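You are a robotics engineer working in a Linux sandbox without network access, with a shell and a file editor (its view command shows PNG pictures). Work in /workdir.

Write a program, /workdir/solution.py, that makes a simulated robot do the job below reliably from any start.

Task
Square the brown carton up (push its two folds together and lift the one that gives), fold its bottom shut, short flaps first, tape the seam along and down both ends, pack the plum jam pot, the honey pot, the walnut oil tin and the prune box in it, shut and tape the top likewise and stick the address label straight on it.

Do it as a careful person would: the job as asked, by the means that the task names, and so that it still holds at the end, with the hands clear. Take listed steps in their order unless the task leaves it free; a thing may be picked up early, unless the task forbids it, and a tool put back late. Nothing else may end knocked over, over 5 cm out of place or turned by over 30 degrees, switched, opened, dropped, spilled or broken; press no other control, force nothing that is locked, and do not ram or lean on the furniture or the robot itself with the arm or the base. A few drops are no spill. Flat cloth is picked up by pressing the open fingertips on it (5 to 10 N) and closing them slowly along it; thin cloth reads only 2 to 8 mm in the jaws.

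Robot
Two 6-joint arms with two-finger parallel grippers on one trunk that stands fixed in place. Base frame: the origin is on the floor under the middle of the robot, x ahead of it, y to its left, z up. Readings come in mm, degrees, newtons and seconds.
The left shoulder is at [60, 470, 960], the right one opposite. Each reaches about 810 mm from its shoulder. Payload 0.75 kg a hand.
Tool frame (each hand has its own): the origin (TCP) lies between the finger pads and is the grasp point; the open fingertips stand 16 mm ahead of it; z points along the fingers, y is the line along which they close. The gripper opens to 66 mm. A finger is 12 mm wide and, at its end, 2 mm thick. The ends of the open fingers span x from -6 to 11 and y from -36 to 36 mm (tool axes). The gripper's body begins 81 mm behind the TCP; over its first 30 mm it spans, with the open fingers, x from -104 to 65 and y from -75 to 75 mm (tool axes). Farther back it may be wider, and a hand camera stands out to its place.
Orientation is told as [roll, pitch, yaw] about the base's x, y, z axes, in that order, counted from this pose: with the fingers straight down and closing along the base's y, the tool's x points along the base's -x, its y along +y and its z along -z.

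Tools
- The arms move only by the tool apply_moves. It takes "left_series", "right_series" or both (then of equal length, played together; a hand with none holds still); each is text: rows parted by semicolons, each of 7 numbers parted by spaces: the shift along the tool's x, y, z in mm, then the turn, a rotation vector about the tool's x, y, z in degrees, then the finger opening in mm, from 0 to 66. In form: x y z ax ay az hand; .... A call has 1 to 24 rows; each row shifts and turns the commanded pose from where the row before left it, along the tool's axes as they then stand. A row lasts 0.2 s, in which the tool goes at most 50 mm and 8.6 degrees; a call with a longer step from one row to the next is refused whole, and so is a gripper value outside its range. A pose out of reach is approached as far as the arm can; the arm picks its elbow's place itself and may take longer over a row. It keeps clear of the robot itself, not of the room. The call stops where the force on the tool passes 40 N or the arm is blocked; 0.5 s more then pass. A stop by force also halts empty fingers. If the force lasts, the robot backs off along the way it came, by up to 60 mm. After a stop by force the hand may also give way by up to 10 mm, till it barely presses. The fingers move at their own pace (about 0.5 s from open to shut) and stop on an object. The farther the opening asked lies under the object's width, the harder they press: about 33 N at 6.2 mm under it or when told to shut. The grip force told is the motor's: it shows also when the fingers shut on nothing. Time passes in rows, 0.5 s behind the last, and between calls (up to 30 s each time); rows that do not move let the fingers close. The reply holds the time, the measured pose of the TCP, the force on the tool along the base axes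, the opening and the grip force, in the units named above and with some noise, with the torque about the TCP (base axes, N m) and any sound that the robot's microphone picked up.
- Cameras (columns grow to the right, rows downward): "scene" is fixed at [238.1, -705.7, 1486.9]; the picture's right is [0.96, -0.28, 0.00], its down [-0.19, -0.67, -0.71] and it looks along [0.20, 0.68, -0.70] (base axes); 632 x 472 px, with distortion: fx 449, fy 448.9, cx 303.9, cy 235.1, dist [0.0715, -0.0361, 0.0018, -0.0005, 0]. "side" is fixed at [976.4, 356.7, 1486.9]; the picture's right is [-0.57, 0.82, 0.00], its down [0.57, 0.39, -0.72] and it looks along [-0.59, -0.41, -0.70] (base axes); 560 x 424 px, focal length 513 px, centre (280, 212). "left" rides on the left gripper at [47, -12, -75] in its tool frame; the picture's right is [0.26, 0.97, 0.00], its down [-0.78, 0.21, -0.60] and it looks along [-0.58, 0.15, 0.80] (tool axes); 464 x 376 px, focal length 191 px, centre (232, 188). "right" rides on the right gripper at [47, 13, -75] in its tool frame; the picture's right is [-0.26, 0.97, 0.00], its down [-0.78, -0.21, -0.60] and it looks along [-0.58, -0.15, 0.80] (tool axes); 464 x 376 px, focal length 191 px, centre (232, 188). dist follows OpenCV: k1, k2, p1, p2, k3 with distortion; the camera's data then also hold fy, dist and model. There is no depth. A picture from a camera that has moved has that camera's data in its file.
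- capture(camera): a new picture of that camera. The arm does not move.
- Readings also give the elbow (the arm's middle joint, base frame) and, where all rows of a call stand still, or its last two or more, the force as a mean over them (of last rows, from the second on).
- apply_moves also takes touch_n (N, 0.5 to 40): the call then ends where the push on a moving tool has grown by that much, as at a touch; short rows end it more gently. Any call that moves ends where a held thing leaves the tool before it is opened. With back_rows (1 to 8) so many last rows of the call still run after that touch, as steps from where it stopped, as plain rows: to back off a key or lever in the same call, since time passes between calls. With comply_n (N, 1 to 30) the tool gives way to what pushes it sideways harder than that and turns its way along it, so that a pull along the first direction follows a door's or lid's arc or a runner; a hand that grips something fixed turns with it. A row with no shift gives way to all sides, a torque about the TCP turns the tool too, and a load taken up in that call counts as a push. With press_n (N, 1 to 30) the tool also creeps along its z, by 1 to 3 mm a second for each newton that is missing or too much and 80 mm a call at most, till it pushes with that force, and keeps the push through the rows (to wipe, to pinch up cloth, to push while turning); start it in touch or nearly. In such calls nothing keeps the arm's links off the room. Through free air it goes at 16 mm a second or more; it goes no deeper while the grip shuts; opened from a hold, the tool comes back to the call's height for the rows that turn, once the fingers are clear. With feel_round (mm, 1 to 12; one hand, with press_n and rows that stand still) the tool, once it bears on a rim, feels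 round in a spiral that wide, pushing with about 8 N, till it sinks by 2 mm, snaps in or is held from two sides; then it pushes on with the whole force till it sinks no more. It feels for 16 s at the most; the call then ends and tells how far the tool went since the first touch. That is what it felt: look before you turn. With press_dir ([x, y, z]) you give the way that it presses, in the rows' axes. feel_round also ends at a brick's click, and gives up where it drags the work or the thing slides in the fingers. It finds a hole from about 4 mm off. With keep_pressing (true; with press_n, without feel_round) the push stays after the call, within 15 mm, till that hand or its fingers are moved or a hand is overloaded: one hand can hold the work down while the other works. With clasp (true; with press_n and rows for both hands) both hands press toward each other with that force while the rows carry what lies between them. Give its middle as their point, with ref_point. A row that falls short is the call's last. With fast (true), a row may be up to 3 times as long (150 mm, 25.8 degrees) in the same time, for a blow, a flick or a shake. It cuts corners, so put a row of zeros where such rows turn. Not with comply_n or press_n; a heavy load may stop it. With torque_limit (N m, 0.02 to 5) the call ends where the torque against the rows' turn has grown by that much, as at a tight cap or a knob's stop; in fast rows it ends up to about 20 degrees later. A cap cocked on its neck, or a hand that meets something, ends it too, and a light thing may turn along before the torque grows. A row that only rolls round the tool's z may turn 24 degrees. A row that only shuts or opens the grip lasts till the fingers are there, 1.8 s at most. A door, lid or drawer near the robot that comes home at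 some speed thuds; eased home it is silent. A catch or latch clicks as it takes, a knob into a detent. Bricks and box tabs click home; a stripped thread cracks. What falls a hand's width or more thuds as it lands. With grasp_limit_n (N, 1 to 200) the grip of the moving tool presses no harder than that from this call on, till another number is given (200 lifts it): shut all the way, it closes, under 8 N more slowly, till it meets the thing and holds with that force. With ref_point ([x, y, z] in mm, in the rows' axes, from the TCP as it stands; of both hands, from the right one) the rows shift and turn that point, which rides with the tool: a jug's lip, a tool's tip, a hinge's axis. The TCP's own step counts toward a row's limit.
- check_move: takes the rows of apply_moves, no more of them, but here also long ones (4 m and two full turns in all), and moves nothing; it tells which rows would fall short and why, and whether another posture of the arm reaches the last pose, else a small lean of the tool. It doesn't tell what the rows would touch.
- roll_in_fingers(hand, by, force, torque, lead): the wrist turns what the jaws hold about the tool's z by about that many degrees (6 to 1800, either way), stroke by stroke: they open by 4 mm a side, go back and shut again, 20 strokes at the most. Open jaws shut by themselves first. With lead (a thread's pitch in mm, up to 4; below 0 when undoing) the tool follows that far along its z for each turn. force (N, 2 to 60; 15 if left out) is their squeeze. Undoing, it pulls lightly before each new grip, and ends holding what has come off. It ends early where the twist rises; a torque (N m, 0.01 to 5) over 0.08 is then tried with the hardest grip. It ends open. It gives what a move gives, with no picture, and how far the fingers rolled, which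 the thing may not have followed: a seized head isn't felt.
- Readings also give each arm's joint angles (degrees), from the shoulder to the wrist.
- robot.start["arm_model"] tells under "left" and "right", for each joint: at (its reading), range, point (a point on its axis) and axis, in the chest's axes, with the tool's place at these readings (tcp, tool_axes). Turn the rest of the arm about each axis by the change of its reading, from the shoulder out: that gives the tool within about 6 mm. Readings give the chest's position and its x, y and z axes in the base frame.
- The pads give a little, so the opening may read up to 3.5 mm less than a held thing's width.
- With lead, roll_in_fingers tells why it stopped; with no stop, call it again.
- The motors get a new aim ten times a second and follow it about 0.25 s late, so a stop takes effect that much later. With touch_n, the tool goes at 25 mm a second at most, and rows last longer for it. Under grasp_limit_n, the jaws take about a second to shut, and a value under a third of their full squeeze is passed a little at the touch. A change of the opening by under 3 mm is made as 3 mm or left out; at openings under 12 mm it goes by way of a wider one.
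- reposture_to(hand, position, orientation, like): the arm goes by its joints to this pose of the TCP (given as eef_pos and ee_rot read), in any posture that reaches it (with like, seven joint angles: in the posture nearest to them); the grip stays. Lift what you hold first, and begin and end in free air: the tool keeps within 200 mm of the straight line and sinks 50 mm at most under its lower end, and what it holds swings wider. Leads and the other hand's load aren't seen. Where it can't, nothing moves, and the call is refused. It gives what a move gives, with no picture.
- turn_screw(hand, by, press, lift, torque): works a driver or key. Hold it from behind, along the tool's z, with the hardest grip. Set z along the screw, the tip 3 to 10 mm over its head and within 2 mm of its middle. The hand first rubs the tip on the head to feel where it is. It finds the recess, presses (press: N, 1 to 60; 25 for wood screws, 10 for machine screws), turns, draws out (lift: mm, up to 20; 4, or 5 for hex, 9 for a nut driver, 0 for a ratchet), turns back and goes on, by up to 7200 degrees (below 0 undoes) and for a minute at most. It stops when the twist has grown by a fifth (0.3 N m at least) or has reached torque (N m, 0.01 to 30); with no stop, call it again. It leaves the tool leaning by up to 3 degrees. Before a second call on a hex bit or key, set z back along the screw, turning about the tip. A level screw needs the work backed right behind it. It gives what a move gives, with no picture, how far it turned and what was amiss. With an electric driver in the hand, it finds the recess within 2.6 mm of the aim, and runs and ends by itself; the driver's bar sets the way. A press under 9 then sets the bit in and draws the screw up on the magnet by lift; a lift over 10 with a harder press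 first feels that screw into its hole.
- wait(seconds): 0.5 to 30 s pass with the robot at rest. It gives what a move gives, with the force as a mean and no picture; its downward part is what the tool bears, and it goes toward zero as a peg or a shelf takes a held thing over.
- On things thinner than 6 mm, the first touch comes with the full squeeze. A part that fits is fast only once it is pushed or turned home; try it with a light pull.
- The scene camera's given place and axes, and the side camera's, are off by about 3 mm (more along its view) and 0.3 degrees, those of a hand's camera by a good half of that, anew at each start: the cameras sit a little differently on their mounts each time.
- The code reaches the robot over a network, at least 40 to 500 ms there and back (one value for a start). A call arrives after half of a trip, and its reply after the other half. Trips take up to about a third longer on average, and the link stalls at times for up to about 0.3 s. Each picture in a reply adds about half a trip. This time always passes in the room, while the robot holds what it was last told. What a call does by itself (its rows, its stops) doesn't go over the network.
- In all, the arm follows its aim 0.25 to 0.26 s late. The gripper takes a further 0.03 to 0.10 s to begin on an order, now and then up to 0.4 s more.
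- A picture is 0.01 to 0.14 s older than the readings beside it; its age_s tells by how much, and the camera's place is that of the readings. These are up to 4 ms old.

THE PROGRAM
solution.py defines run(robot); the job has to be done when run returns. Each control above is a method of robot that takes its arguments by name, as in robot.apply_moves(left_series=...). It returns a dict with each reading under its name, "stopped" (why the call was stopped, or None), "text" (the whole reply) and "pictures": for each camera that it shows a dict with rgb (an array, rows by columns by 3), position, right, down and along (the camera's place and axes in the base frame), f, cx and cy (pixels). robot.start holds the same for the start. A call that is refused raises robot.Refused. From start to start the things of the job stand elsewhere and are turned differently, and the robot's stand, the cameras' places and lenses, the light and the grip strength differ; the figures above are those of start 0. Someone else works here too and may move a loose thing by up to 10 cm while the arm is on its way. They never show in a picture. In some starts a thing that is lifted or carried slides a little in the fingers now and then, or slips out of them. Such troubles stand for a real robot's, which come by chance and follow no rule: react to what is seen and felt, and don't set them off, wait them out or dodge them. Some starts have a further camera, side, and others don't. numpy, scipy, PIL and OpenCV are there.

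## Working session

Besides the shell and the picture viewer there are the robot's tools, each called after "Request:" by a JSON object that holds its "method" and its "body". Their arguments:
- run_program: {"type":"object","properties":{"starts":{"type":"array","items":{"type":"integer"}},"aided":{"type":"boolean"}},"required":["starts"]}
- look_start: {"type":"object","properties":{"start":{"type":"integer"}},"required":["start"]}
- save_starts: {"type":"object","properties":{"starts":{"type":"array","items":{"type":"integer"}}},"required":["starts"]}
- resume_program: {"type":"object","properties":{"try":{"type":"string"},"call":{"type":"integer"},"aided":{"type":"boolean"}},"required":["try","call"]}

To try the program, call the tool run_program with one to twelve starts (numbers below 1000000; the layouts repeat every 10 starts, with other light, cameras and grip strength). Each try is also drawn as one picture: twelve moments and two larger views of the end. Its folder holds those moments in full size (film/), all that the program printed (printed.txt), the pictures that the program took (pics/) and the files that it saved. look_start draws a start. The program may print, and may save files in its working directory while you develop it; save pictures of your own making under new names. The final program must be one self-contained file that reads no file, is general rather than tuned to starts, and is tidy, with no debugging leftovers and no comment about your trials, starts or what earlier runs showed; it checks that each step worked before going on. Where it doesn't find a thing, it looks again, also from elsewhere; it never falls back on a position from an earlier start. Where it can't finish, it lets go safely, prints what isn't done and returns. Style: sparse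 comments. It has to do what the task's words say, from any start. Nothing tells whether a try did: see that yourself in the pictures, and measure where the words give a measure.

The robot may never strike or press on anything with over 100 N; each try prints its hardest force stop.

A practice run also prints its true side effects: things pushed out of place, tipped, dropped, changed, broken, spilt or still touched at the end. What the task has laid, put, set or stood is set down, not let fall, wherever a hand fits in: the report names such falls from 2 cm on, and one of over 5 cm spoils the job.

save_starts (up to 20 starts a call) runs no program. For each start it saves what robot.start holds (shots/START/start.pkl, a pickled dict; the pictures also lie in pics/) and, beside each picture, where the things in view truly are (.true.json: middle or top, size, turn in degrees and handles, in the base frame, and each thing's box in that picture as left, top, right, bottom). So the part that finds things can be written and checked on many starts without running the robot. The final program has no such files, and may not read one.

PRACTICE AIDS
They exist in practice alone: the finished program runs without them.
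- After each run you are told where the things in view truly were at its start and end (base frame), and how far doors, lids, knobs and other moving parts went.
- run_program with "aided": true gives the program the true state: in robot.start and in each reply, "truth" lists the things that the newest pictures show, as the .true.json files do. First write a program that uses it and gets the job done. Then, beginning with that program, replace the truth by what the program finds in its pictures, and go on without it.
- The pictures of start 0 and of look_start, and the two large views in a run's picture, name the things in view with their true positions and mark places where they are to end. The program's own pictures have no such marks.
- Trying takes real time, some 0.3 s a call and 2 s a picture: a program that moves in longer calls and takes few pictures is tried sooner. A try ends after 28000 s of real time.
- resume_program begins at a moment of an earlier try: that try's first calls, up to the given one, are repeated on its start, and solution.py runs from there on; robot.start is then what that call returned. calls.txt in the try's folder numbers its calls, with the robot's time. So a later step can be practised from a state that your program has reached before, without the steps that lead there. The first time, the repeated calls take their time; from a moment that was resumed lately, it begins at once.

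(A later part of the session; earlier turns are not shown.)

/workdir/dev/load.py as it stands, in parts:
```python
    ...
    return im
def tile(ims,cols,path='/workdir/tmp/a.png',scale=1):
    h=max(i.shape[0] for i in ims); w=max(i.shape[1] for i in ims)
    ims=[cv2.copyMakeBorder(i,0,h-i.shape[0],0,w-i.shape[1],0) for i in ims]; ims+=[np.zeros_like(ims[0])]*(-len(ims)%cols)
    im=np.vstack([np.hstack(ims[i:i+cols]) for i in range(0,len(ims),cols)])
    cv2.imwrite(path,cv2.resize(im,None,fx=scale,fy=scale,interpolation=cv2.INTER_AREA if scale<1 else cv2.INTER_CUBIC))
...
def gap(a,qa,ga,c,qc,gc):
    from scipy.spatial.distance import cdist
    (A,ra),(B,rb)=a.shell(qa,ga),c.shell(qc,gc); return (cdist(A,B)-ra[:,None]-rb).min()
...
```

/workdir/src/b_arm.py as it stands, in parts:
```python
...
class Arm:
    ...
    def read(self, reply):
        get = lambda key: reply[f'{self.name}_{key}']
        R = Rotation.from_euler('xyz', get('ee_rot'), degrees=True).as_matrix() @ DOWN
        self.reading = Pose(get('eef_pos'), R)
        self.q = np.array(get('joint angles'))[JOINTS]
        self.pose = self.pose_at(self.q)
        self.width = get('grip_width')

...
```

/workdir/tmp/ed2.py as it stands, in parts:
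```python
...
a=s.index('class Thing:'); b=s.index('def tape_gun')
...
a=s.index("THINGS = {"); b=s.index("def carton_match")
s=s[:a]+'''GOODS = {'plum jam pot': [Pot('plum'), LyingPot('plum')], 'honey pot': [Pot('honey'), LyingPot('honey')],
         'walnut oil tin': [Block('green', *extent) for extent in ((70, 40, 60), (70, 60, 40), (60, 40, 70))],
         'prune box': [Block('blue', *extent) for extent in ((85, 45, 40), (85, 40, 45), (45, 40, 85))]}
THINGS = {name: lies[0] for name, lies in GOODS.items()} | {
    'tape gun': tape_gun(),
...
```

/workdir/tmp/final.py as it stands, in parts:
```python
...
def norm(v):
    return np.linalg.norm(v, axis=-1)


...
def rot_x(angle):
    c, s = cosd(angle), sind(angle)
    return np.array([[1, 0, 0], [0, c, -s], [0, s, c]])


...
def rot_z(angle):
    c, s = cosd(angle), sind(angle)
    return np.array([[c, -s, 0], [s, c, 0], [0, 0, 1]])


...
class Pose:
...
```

View /workdir/runs/092_start207/film.png

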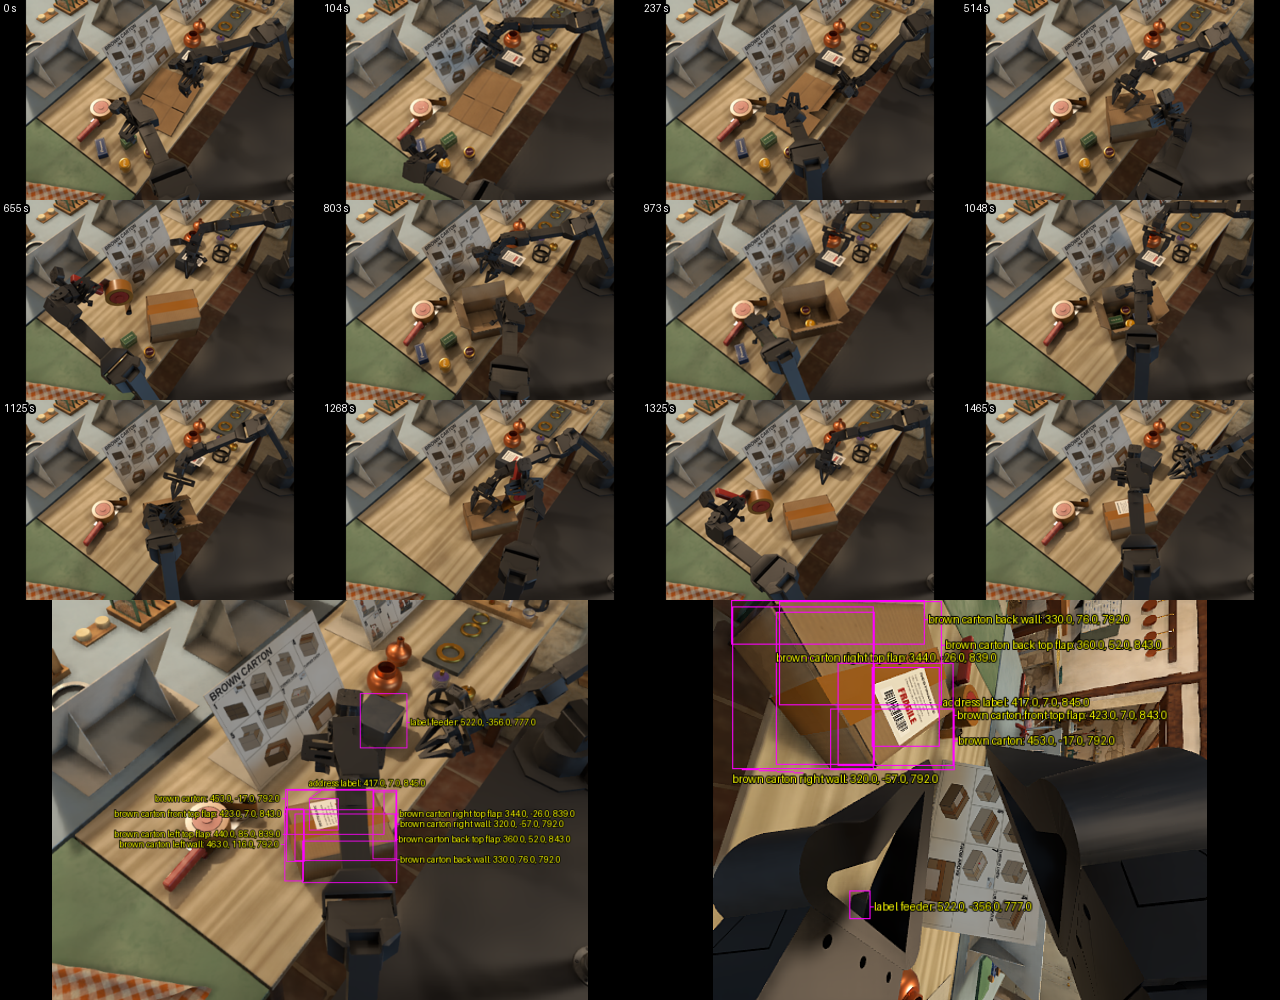

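```bash
cd /workdir; python - <<'EOF'
import json,glob,numpy as np
np.set_printoptions(precision=1,suppress=True)
print(open('/workdir/runs/092_start200/pics/927_left.json').read()[:600])
for f in sorted(glob.glob('/workdir/runs/092_start200/pics/*_left.json'))[25:]:
    d=json.load(open(f)); print(f.split('/')[-1][:3],np.array(d['position']).round(),np.array(d['along']),end=' | ')
EOF
```

```text
{"position": [345.4, 103.9, 1028.5], "right": [0.7169, 0.691, -0.0925], "down": [0.4557, -0.364, 0.8123], "along": [0.5276, -0.6245, -0.5759], "f": 190.6, "cx": 232.0, "cy": 188.0, "age_s": 0.076}
297 [ 397.   62. 1062.] [-0.9 -0.1 -0.4] | 314 [396.  60. 962.] [-0.9 -0.2 -0.4] | 324 [ 384.   43. 1082.] [-0.8 -0.  -0.6] | 346 [234.  60. 937.] [ 1.  -0.2  0. ] | 358 [ 189.   81. 1020.] [ 1.  -0.2  0. ] | 364 [611. 236. 990.] [ 0.4  0.2 -0.9] | 372 [648. 298. 923.] [ 0.1 -0.  -1. ] | 384 [ 168.  -48. 1067.] [ 0.8 -0.5 -0.1] | 400 [ 184.  -15. 1121.] [ 0.8 -0.6 -0.1] | 408 [ 229.   26. 1132.] [ 0.8 -0.6 -0.1] | 422 [ 391.  197. 1135.] [ 0.8 -0.6 -0.2] | 424 [ 391.  197. 1135.] [ 0.8 -0.6 -0.2] | 441 [ 495.  303. 1024.] [ 0.7 -0.7 -0.2] | 446 [ 513.  324. 1144.] [ 0.8 -0.6 -0.1] | 459 [646. 317. 928.] [-0.1 -0.1 -1. ] | 470 [572. 195. 928.] [-0.9 -0.2 -0.3] | 476 [573. 195. 931.] [-0.9 -0.2 -0.3] | 488 [566. 135. 857.] [-0.9 -0.5  0. ] | 500 [510. 248. 939.] [ 0.2 -0.8 -0.6] | 511 [ 421.  160. 1019.] [ 0.6 -0.5 -0.6] | 526 [ 452.  201. 1020.] [ 0.6 -0.5 -0.6] | 535 [ 331.  138. 1021.] [-0.1 -0.7 -0.7] | 550 [ 291.  164. 1024.] [-0.1 -0.7 -0.7] | 557 [504. 281. 914.] [-0.5 -0.7 -0.5] | 569 [ 365.   49. 1029.] [ 0.7 -0.5 -0.6] | 582 [ 369.   48. 1010.] [ 0.7 -0.4 -0.6] | 587 [326. 339. 951.] [ 0.4  0.  -0.9] | 599 [ 326.   82. 1056.] [ 0.4 -0.2 -0.9] | 612 [ 325.   79. 1033.] [ 0.4 -0.2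 -0.9] | 617 [344. 269. 948.] [ 0.4 -0.1 -0.9] | 629 [ 440.  122. 1051.] [-0.1 -0.5 -0.9] | 642 [ 441.  121. 1031.] [-0.1 -0.4 -0.9] | 647 [442. 416. 905.] [ 0.1 -0.8 -0.6] | 659 [ 376.   44. 1010.] [-0.3 -0.8 -0.6] | 672 [379.  43. 987.] [-0.4 -0.7 -0.6] | 680 [ 476.  247. 1000.] [ 0.6 -0.5 -0.6] | 697 [ 413.  160. 1010.] [ 0.6 -0.5 -0.6] | 710 [411.  51. 985.] [-0.9 -0.2 -0.4] | 727 [410.  51. 887.] [-0.9 -0.3 -0.3] | 737 [ 395.   34. 1010.] [-0.8 -0.1 -0.6] | 758 [245.  33. 863.] [ 1.  -0.2  0. ] | 770 [198.  49. 945.] [ 1.  -0.2  0. ] | 776 [588. 131. 989.] [ 0.1  0.5 -0.9] | 781 [617. 293. 923.] [ 0.1 -0.  -1. ] | 791 [194. -75. 994.] [ 0.9 -0.5 -0.1] | 807 [ 208.  -43. 1051.] [ 0.9 -0.5 -0.1] | 815 [ 249.    2. 1059.] [ 0.9 -0.5 -0.1] | 829 [ 401.  181. 1061.] [ 0.8 -0.5 -0.1] | 831 [ 401.  181. 1061.] [ 0.8 -0.5 -0.1] | 848 [499. 297. 950.] [ 0.8 -0.6 -0.2] | 853 [ 517.  322. 1072.] [ 0.8 -0.6 -0.2] | 866 [648. 324. 925.] [-0.  -0.2 -1. ] | 876 [500. 236. 915.] [ 0.1 -0.8 -0.6] | 901 [325. 191. 987.] [ 0.6 -0.8 -0.2] | 927 [ 345.  104. 1028.] [ 0.5 -0.6 -0.6] | 930 [ 345.  104. 1029.] [ 0.5 -0.6 -0.6] | 
```

```bash
cd /workdir && cat > tmp/sheet.py <<'EOF'
# python tmp/sheet.py RUN starts... : per start bottom tape (far end, near end, seam), contents, top tape (far end, near end), label
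import json,glob,sys,os,numpy as np,cv2
def pics(run,cam): return [(int(os.path.basename(f).split('_')[0]),json.load(open(f))) for f in sorted(glob.glob(f'{run}/pics/*_{cam}.json'),key=lambda f:int(os.path.basename(f).split('_')[0]))]
def load(run,n,cam): return cv2.imread(f'{run}/pics/{n:03d}_{cam}.png')
def crop(run,n,cam,d,p,half,out=200):
    R=np.array([d['right'],d['down'],d['along']]); l=R@(np.array(p)-d['position']); c=l[:2]/l[2]*d['f']+(d['cx'],d['cy']); r=half/l[2]*d['f']
    M=np.array([[out/2/r,0,out/2-c[0]*out/2/r],[0,out/2/r,out/2-c[1]*out/2/r]]); im=cv2.warpAffine(load(run,n,cam),M,(out,out),flags=cv2.INTER_CUBIC)
    g=np.percentile(im,95); im=np.clip(im*(210/max(g,40)),0,255).astype(np.uint8); cv2.putText(im,f'{run[-3:]} {n}',(2,11),0,0.4,(255,255,0)); return im
rows=[]
for s in sys.argv[2:]:
    run=f'/workdir/runs/{sys.argv[1]}_start{s}'; L,Rr,S=pics(run,'left'),dict(pics(run,'right')),pics(run,'scene')
    near=lambda p,a,t=55:[(n,d) for n,d in L if np.linalg.norm(np.array(d['position'])-p)<t and np.array(d['along'])@a/np.linalg.norm(a)>0.96]
    row=[]; blank=np.zeros((200,200,3),np.uint8)
    try:
        b=near((572,195,928),(-.9,-.2,-.3))[0]; t=near((500,236,915),(.1,-.8,-.6))[-1]; c=near((379,43,987),(-.35,-.72,-.6),45)
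        c=[x for x in c if x[0]<t[0]][-1] if c else None
        row+=[crop(run,b[0],'left',b[1],(458,120,890),90),crop(run,b[0]+1,'right',Rr[b[0]+1],(298,-40,890),90)]
        n,d=[x for x in S if x[0]<b[0]-10][-1]; row.append(crop(run,n,'scene',d,(378,40,900),150))
        row.append(crop(run,c[0],'left',c[1],(392,25,780),150) if c else blank)
        row+=[crop(run,t[0],'left',t[1],(465,115,805),90),crop(run,t[0]+1,'right',Rr[t[0]+1],(322,-57,805),90)]
        row.append(crop(run,L[-1][0],'left',L[-1][1],(393,30,843),135))
    except Exception as e: print(s,repr(e))
    rows.append(np.hstack(row+[blank]*(7-len(row))))
cv2.imwrite(os.environ.get('OUT','/workdir/tmp/a.png'),np.vstack(rows))
EOF
python tmp/sheet.py 092 200 201 202 203 204 205; OUT=/workdir/tmp/b.png python tmp/sheet.py 092 206 207 208 209 210 213
```

```text
(no output)
```

View /workdir/tmp/a.png

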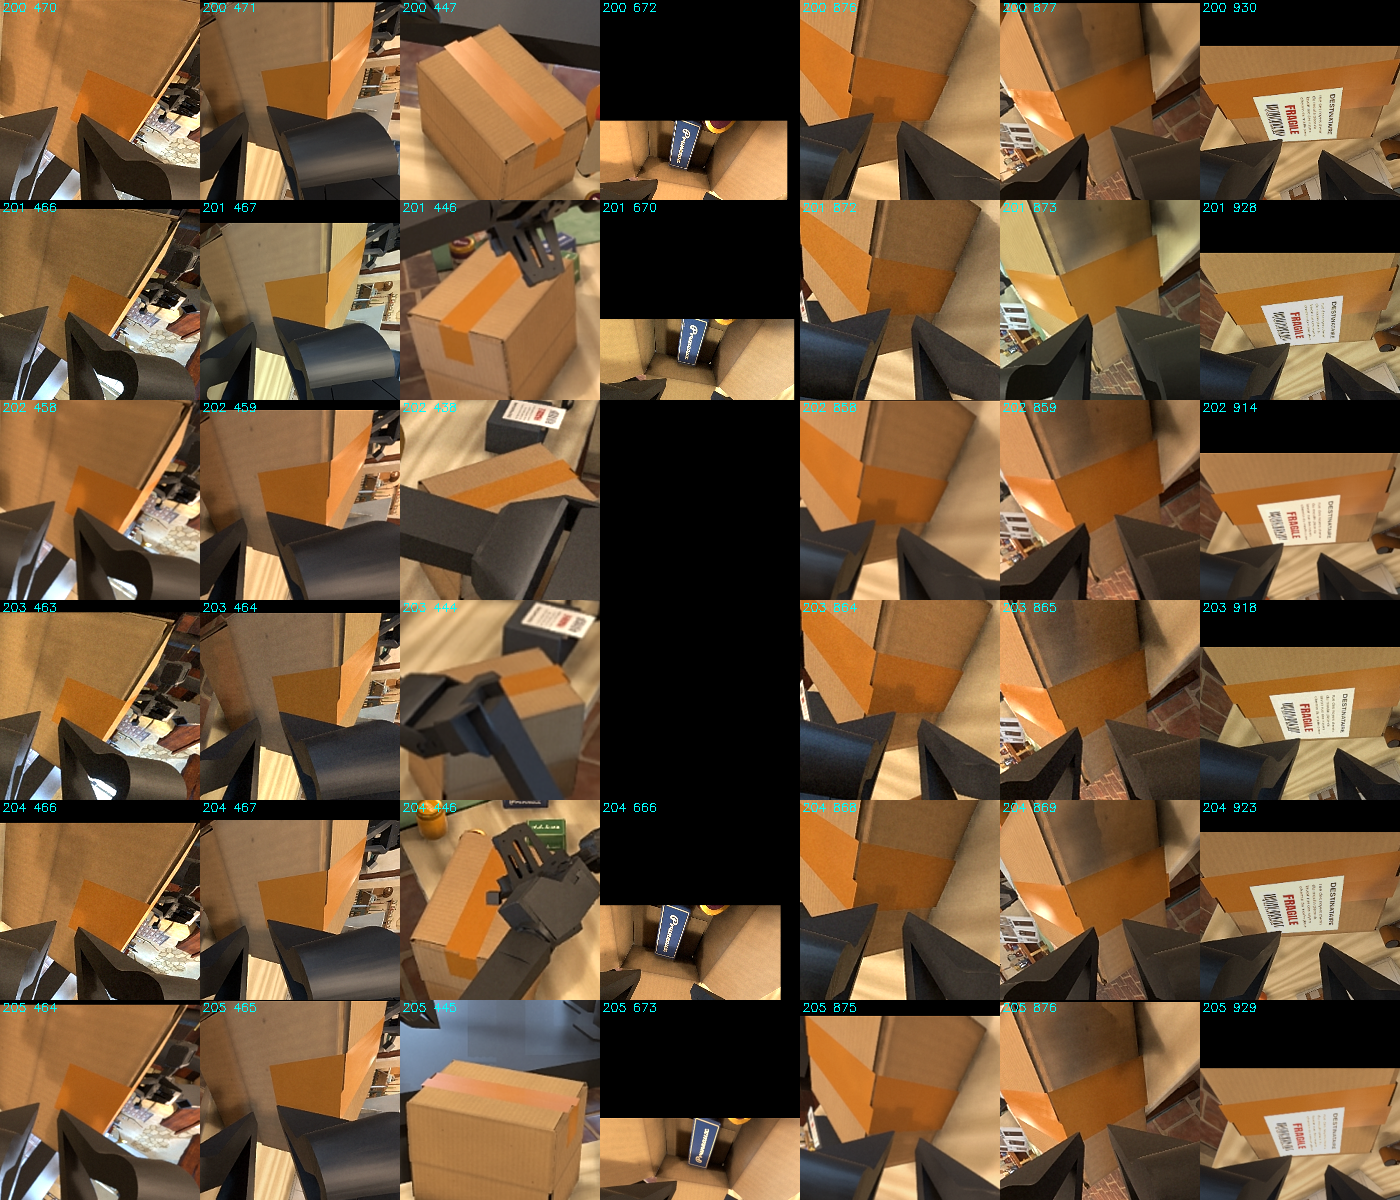

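View /workdir/tmp/b.png

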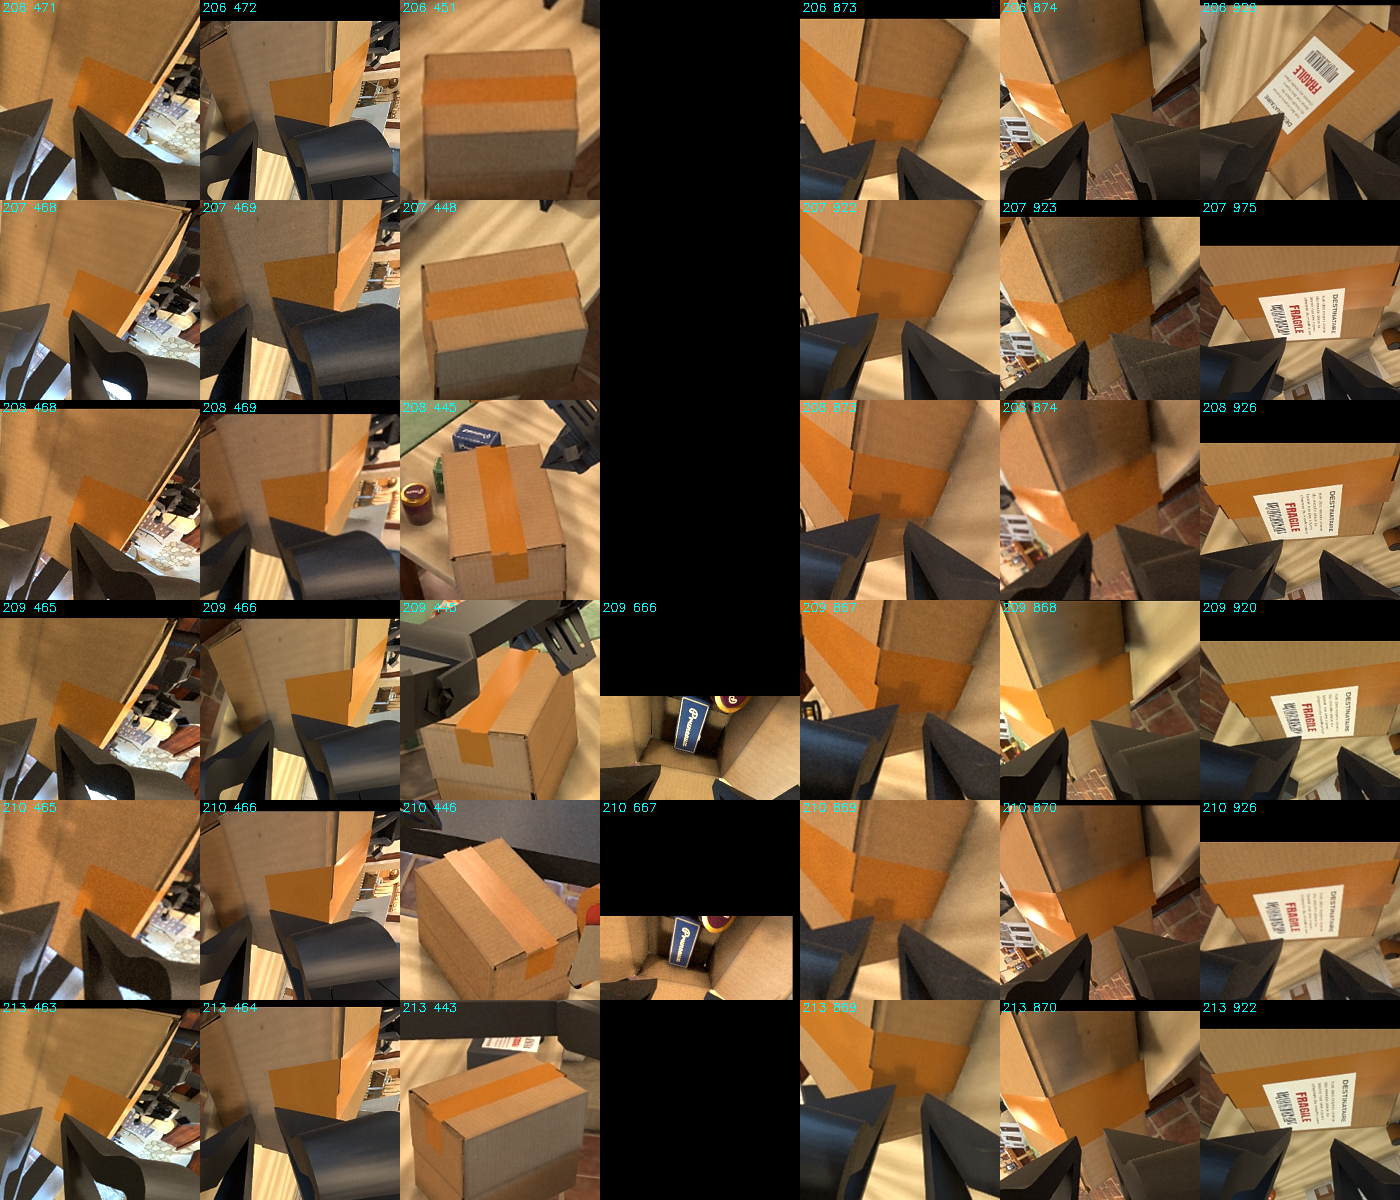

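```bash
cd /workdir && cat > tmp/sheet2.py <<'EOF'
# contents just before the top is shut
exec(open('/workdir/tmp/sheet.py').read().split('rows=[]')[0])
cells=[]
for s in sys.argv[2:]:
    run=f'/workdir/runs/{sys.argv[1]}_start{s}'; L=pics(run,'left')
    near=lambda p,a,t=55:[(n,d) for n,d in L if np.linalg.norm(np.array(d['position'])-p)<t and np.array(d['along'])@a/np.linalg.norm(a)>0.96]
    n=[x for x in near((476,247,1000),(.6,-.5,-.6),40) if x[0]>600][0][0]
    best=[]
    for cam in ('scene','side','left','right'):
        for k,d in pics(run,cam):
            if n-12<=k<=n+1:
                im=crop(run,k,cam,d,(395,28,800),115,230); h=cv2.cvtColor(im,cv2.COLOR_BGR2HSV)[40:190,40:190]
                g=((h[...,0]>35)&(h[...,0]<85)&(h[...,1]>90)).sum(); b=((h[...,0]>95)&(h[...,0]<125)&(h[...,1]>110)&(h[...,2]>70)).sum()
                best.append((g,b,im))
    cells+=[max(best,key=lambda x:x[0])[2],max(best,key=lambda x:x[1])[2]]
cells+=[0*cells[0]]*(-len(cells)%6)
cv2.imwrite('/workdir/tmp/a.png',np.vstack([np.hstack(cells[i:i+6]) for i in range(0,len(cells),6)]))
EOF
python tmp/sheet2.py 092 200 201 202 203 204 205 206 207 208 209 210 213
```

```text
(no output)
```

View /workdir/tmp/a.png

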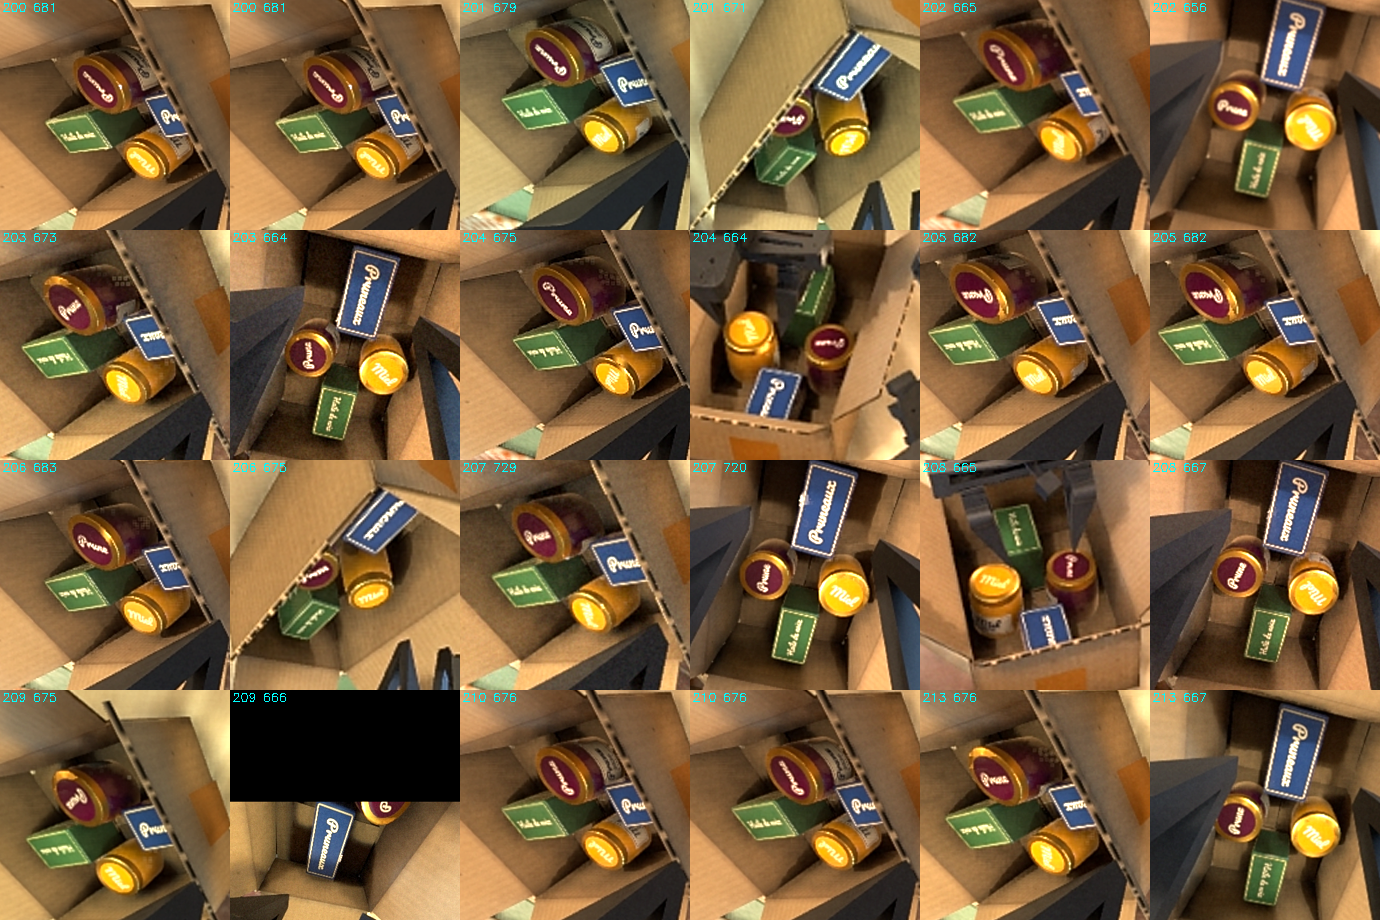

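```bash
cd /workdir && python - <<'EOF'
import json,glob,numpy as np,cv2,os
np.set_printoptions(precision=1,suppress=True)
run='/workdir/runs/092_start207'; ims=[]
for f in sorted(glob.glob(run+'/pics/*_left.json')):
    n=int(f.split('/')[-1][:3]); d=json.load(open(f))
    if 545<n<725:
        print(n,np.array(d['position']).round(),np.array(d['along']),end=' | ')
        im=cv2.resize(cv2.imread(f[:-4]+'png'),(278,226),interpolation=cv2.INTER_AREA); cv2.putText(im,str(n),(2,14),0,0.5,(255,255,0)); ims.append(im)
ims+=[0*ims[0]]*(-len(ims)%5)
cv2.imwrite('/workdir/tmp/a.png',np.vstack([np.hstack(ims[i:i+5]) for i in range(0,len(ims),5)]))
EOF
for s in 200 201 202 203 204 205 206 207 208 209 210 213; do echo $s $(grep -c apply_moves runs/092_start$s/calls.txt) $(grep -c capture runs/092_start$s/calls.txt) $(grep -c reposture runs/092_start$s/calls.txt) $(ls runs/092_start$s/pics/*_left.png | wc -l) $(ls runs/092_start$s/pics/000_*.png | wc -l); done
```

```text
547 [ 298.  163. 1023.] [-0.1 -0.7 -0.7] | 553 [308. 280. 921.] [ 0.6 -0.5 -0.6] | 565 [ 374.   47. 1028.] [ 0.7 -0.5 -0.6] | 578 [ 372.   47. 1007.] [ 0.7 -0.4 -0.6] | 583 [380. 336. 947.] [ 0.4  0.  -0.9] | 597 [ 346.  299. 1028.] [ 0.6  0.1 -0.8] | 600 [ 298.  271. 1002.] [ 0.7 -0.  -0.7] | 603 [ 339.  365. 1026.] [ 0.7 -0.1 -0.8] | 606 [376. 336. 954.] [ 0.4  0.  -0.9] | 619 [ 326.   80. 1056.] [ 0.5 -0.2 -0.8] | 632 [ 327.   80. 1035.] [ 0.5 -0.2 -0.9] | 637 [496. 298. 931.] [-0.1 -0.7 -0.7] | 651 [ 416.  276. 1031.] [ 0.5 -0.4 -0.7] | 654 [ 470.  314. 1032.] [ 0.3 -0.6 -0.8] | 657 [ 459.  368. 1004.] [ 0.3 -0.7 -0.6] | 660 [490. 300. 931.] [-0.1 -0.7 -0.7] | 674 [ 398.   34. 1041.] [ 0.4  0.6 -0.6] | 687 [ 400.   34. 1019.] [ 0.4  0.6 -0.6] | 692 [593. 328. 928.] [-0.4  0.1 -0.9] | 695 [575. 348. 930.] [-0.4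  0.1 -0.9] | 707 [ 337.  -41. 1043.] [ 0.2  0.3 -0.9] | 720 [ 336.  -44. 1017.] [ 0.2  0.3 -0.9] | 200 600 259 11 81 4
201 599 260 9 82 4
202 589 259 9 81 4
203 590 259 9 81 4
204 596 259 9 81 4
205 600 260 9 82 4
206 600 259 10 81 4
207 628 268 9 90 4
208 597 259 11 81 4
209 591 260 9 82 4
210 600 259 9 81 4
213 595 259 9 81 4
```

View /workdir/tmp/a.png

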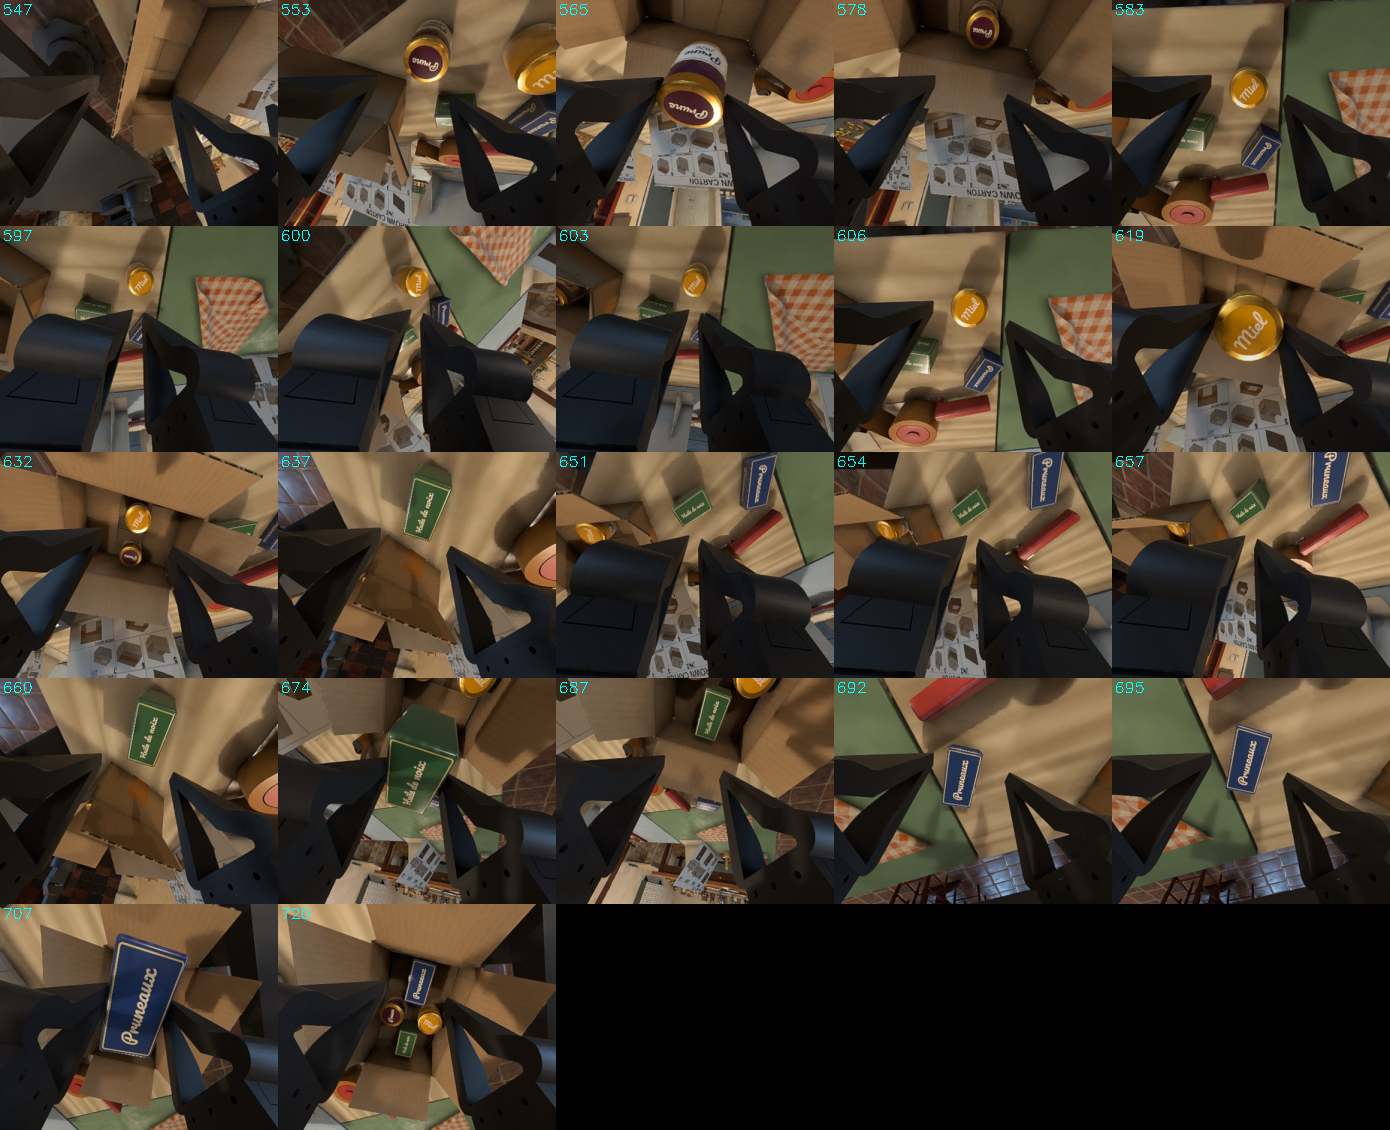

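```bash
cd /workdir && cp solution.py old/solution_092.py && cat dev/x91.py
sed -n 107,160p dev/job.py
```

```text
exec(open('/workdir/dev/load.py').read())
def run(robot):
    n=int(os.getcwd().split('start')[-1]) if 'start' in os.getcwd() else -1
    Watch.blind=n in (100,102,104,105,107,109)
    main(robot)
for _n in 'catch_flap raise_flap spread fold_short_flaps fold_first_flap fold_second_flap hold_seam lower_in'.split(): _logged(_n)
for _n in 'open_sleeve make_square slide fold_long_flaps take_gun run_tape return_gun roll_over pack press_seam'.split(): _logged(_n,True)
class DryJob(DevMixin,Job):
    def survey(s):
        T={}; layout=int(sys.argv[1])%10; s.fixed={}; s.places={}; s.kinds=dict(THINGS); s.contents=[]; s.carton=flat_carton(450,20)
        for f in _g.glob(f'/workdir/shots/{layout}/pics/*.true.json')+_g.glob(f'/workdir/shots/1{layout}/pics/*.true.json'):
            for t in json.load(open(f))['things']: T[t['name']]=t
        set_cal(s.arms,pickle.load(open('/workdir/dev/cal3.pkl','rb')))
        for a,q in zip(s.arms,SURVEY[[0,2]]): s.swing(a,q); a.camera=cam_aim(a,0*Z,Z,Y).inv
        c=T['brown carton']; s.assume(lying(*c['centre'][:2],c['yaw']+90))
        x,y,w={0:(724,195,5),5:(710,190,5),6:(703,182,0),7:(708,193,0),8:(708,175,-3),9:(690,187,4)}.get(layout,(692,186,0))
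        s.note('tape gun',Pose.placing(vec(103,60.5,0),vec(x-5,y-12,769),rot_z(w)@np.column_stack([Y,X,-Z])))
        for n in [*GOODS,'label']: s.note(n,true_place(T,n,Pose()))
    def view(s,*a,**k): return None
    def mark(s,tag=''): pass
def dry_stubs(G):
    class M:
        def __init__(s,views,shape,spread,*a,**k): s.values=s.doubt=np.zeros(len(spread)); s.quality=1; s.score=9; s.support=99
        def fit(s,starts=None): return s
    G['Match']=M; G['tape_shown']=lambda *a:[1]; G['Thing'].tint=lambda *a:1; G['identify']=lambda lies,*a:G['DROP'](lies)
def main(robot,first=0,last=99,resume=None,hybrid=False,steps=None,cls=None):
    dry=type(robot).__name__=='Fake'; cls=(cls if cls and issubclass(cls,DryJob) else DryJob) if dry else cls or Watch; t0=time.time(); out='all done'
    if dry: dry_stubs(globals())
    with contextlib.redirect_stdout(sys.stdout if dry else open('dev.txt','w',buffering=1)):
        b=cls.resume(robot,*resume) if resume and not dry else cls(robot)
        for k,(name,step) in enumerate(steps(b) if steps and not dry else b.steps()):
            if not (first<=k<=last or dry): continue
            try: step()
            except Exception as e:
                if dry: raise
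                out=f'FAILED {name} at {b.n}: {e!r}'; print(out,''.join(traceback.format_tb(e.__traceback__)[-6:]))
                try: b.views(*b.arms)
                except Exception: pass
                break
            b.mark(f'{k} {name} real{time.time()-t0:.0f} cpu{time.process_time():.0f}')
        b.clear_hands()
    print(out); return b
```

```bash
cd /workdir && python - <<'EOF'
exec(open('/workdir/dev/load.py').read())
import re
for f in sorted(_g.glob('runs/091_start*/dev.txt')):
    P=[(m[1],Pose(np.array(m[2].split(),float),rot_z(float(m[3]))@rot_x(180))) for l in open(f) for m in [re.match(r'S\d+ (\w+):\d+ tape gun \[(.*?)\] (\S+)',l)] if m]
    home=next(p for k,p in P if k=='close_in'); mid=Pose((140,50,0))
    print(f.split('/')[1],[np.round((home@mid).gap(p@mid)).tolist() for k,p in P if k=='return_gun'])
EOF
cat dev/x90.py
```

```text
091_start100 []
091_start101 [[12.0, 4.0], [15.0, 3.0]]
091_start102 [[13.0, 2.0], [17.0, 2.0]]
091_start103 [[9.0, 5.0], [15.0, 4.0], [8.0, 3.0]]
091_start104 [[10.0, 3.0], [16.0, 5.0]]
091_start105 [[14.0, 1.0], [16.0, 2.0]]
091_start106 [[7.0, 2.0], [6.0, 2.0]]
091_start107 [[23.0, 1.0], [24.0, 12.0]]
091_start108 [[30.0, 7.0], [31.0, 7.0]]
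091_start109 [[8.0, 2.0], [9.0, 2.0]]
091_start110 [[20.0, 6.0], [24.0, 7.0]]
091_start118 [[28.0, 8.0], [31.0, 7.0]]
exec(open('/workdir/dev/load.py').read())
class Clumsy(Watch):
    plan=None
    def lower_in(s,name,hold):
        if s.plan and s.plan[0]==name and s.holds_good():
            share=s.plan[1]; s.plan=None; L=s.left; print('INJECT',s.n,name,share)
            s.move(L,L.aim.toward(s.over_slot(name,hold,175),share),speed=25); s.set_grip(L,OPEN); s.set_grip(L,0)
        return super().lower_in(name,hold)
def run(robot):
    n=int(os.getcwd().split('start')[-1]) if 'start' in os.getcwd() else -1
    Clumsy.plan={64:('plum jam pot',0.55),70:('walnut oil tin',0.35),73:('honey pot',0.95),75:('prune box',0.6),77:('walnut oil tin',0.75),72:('honey pot',0.4)}.get(n)
    main(robot,cls=Clumsy)
```

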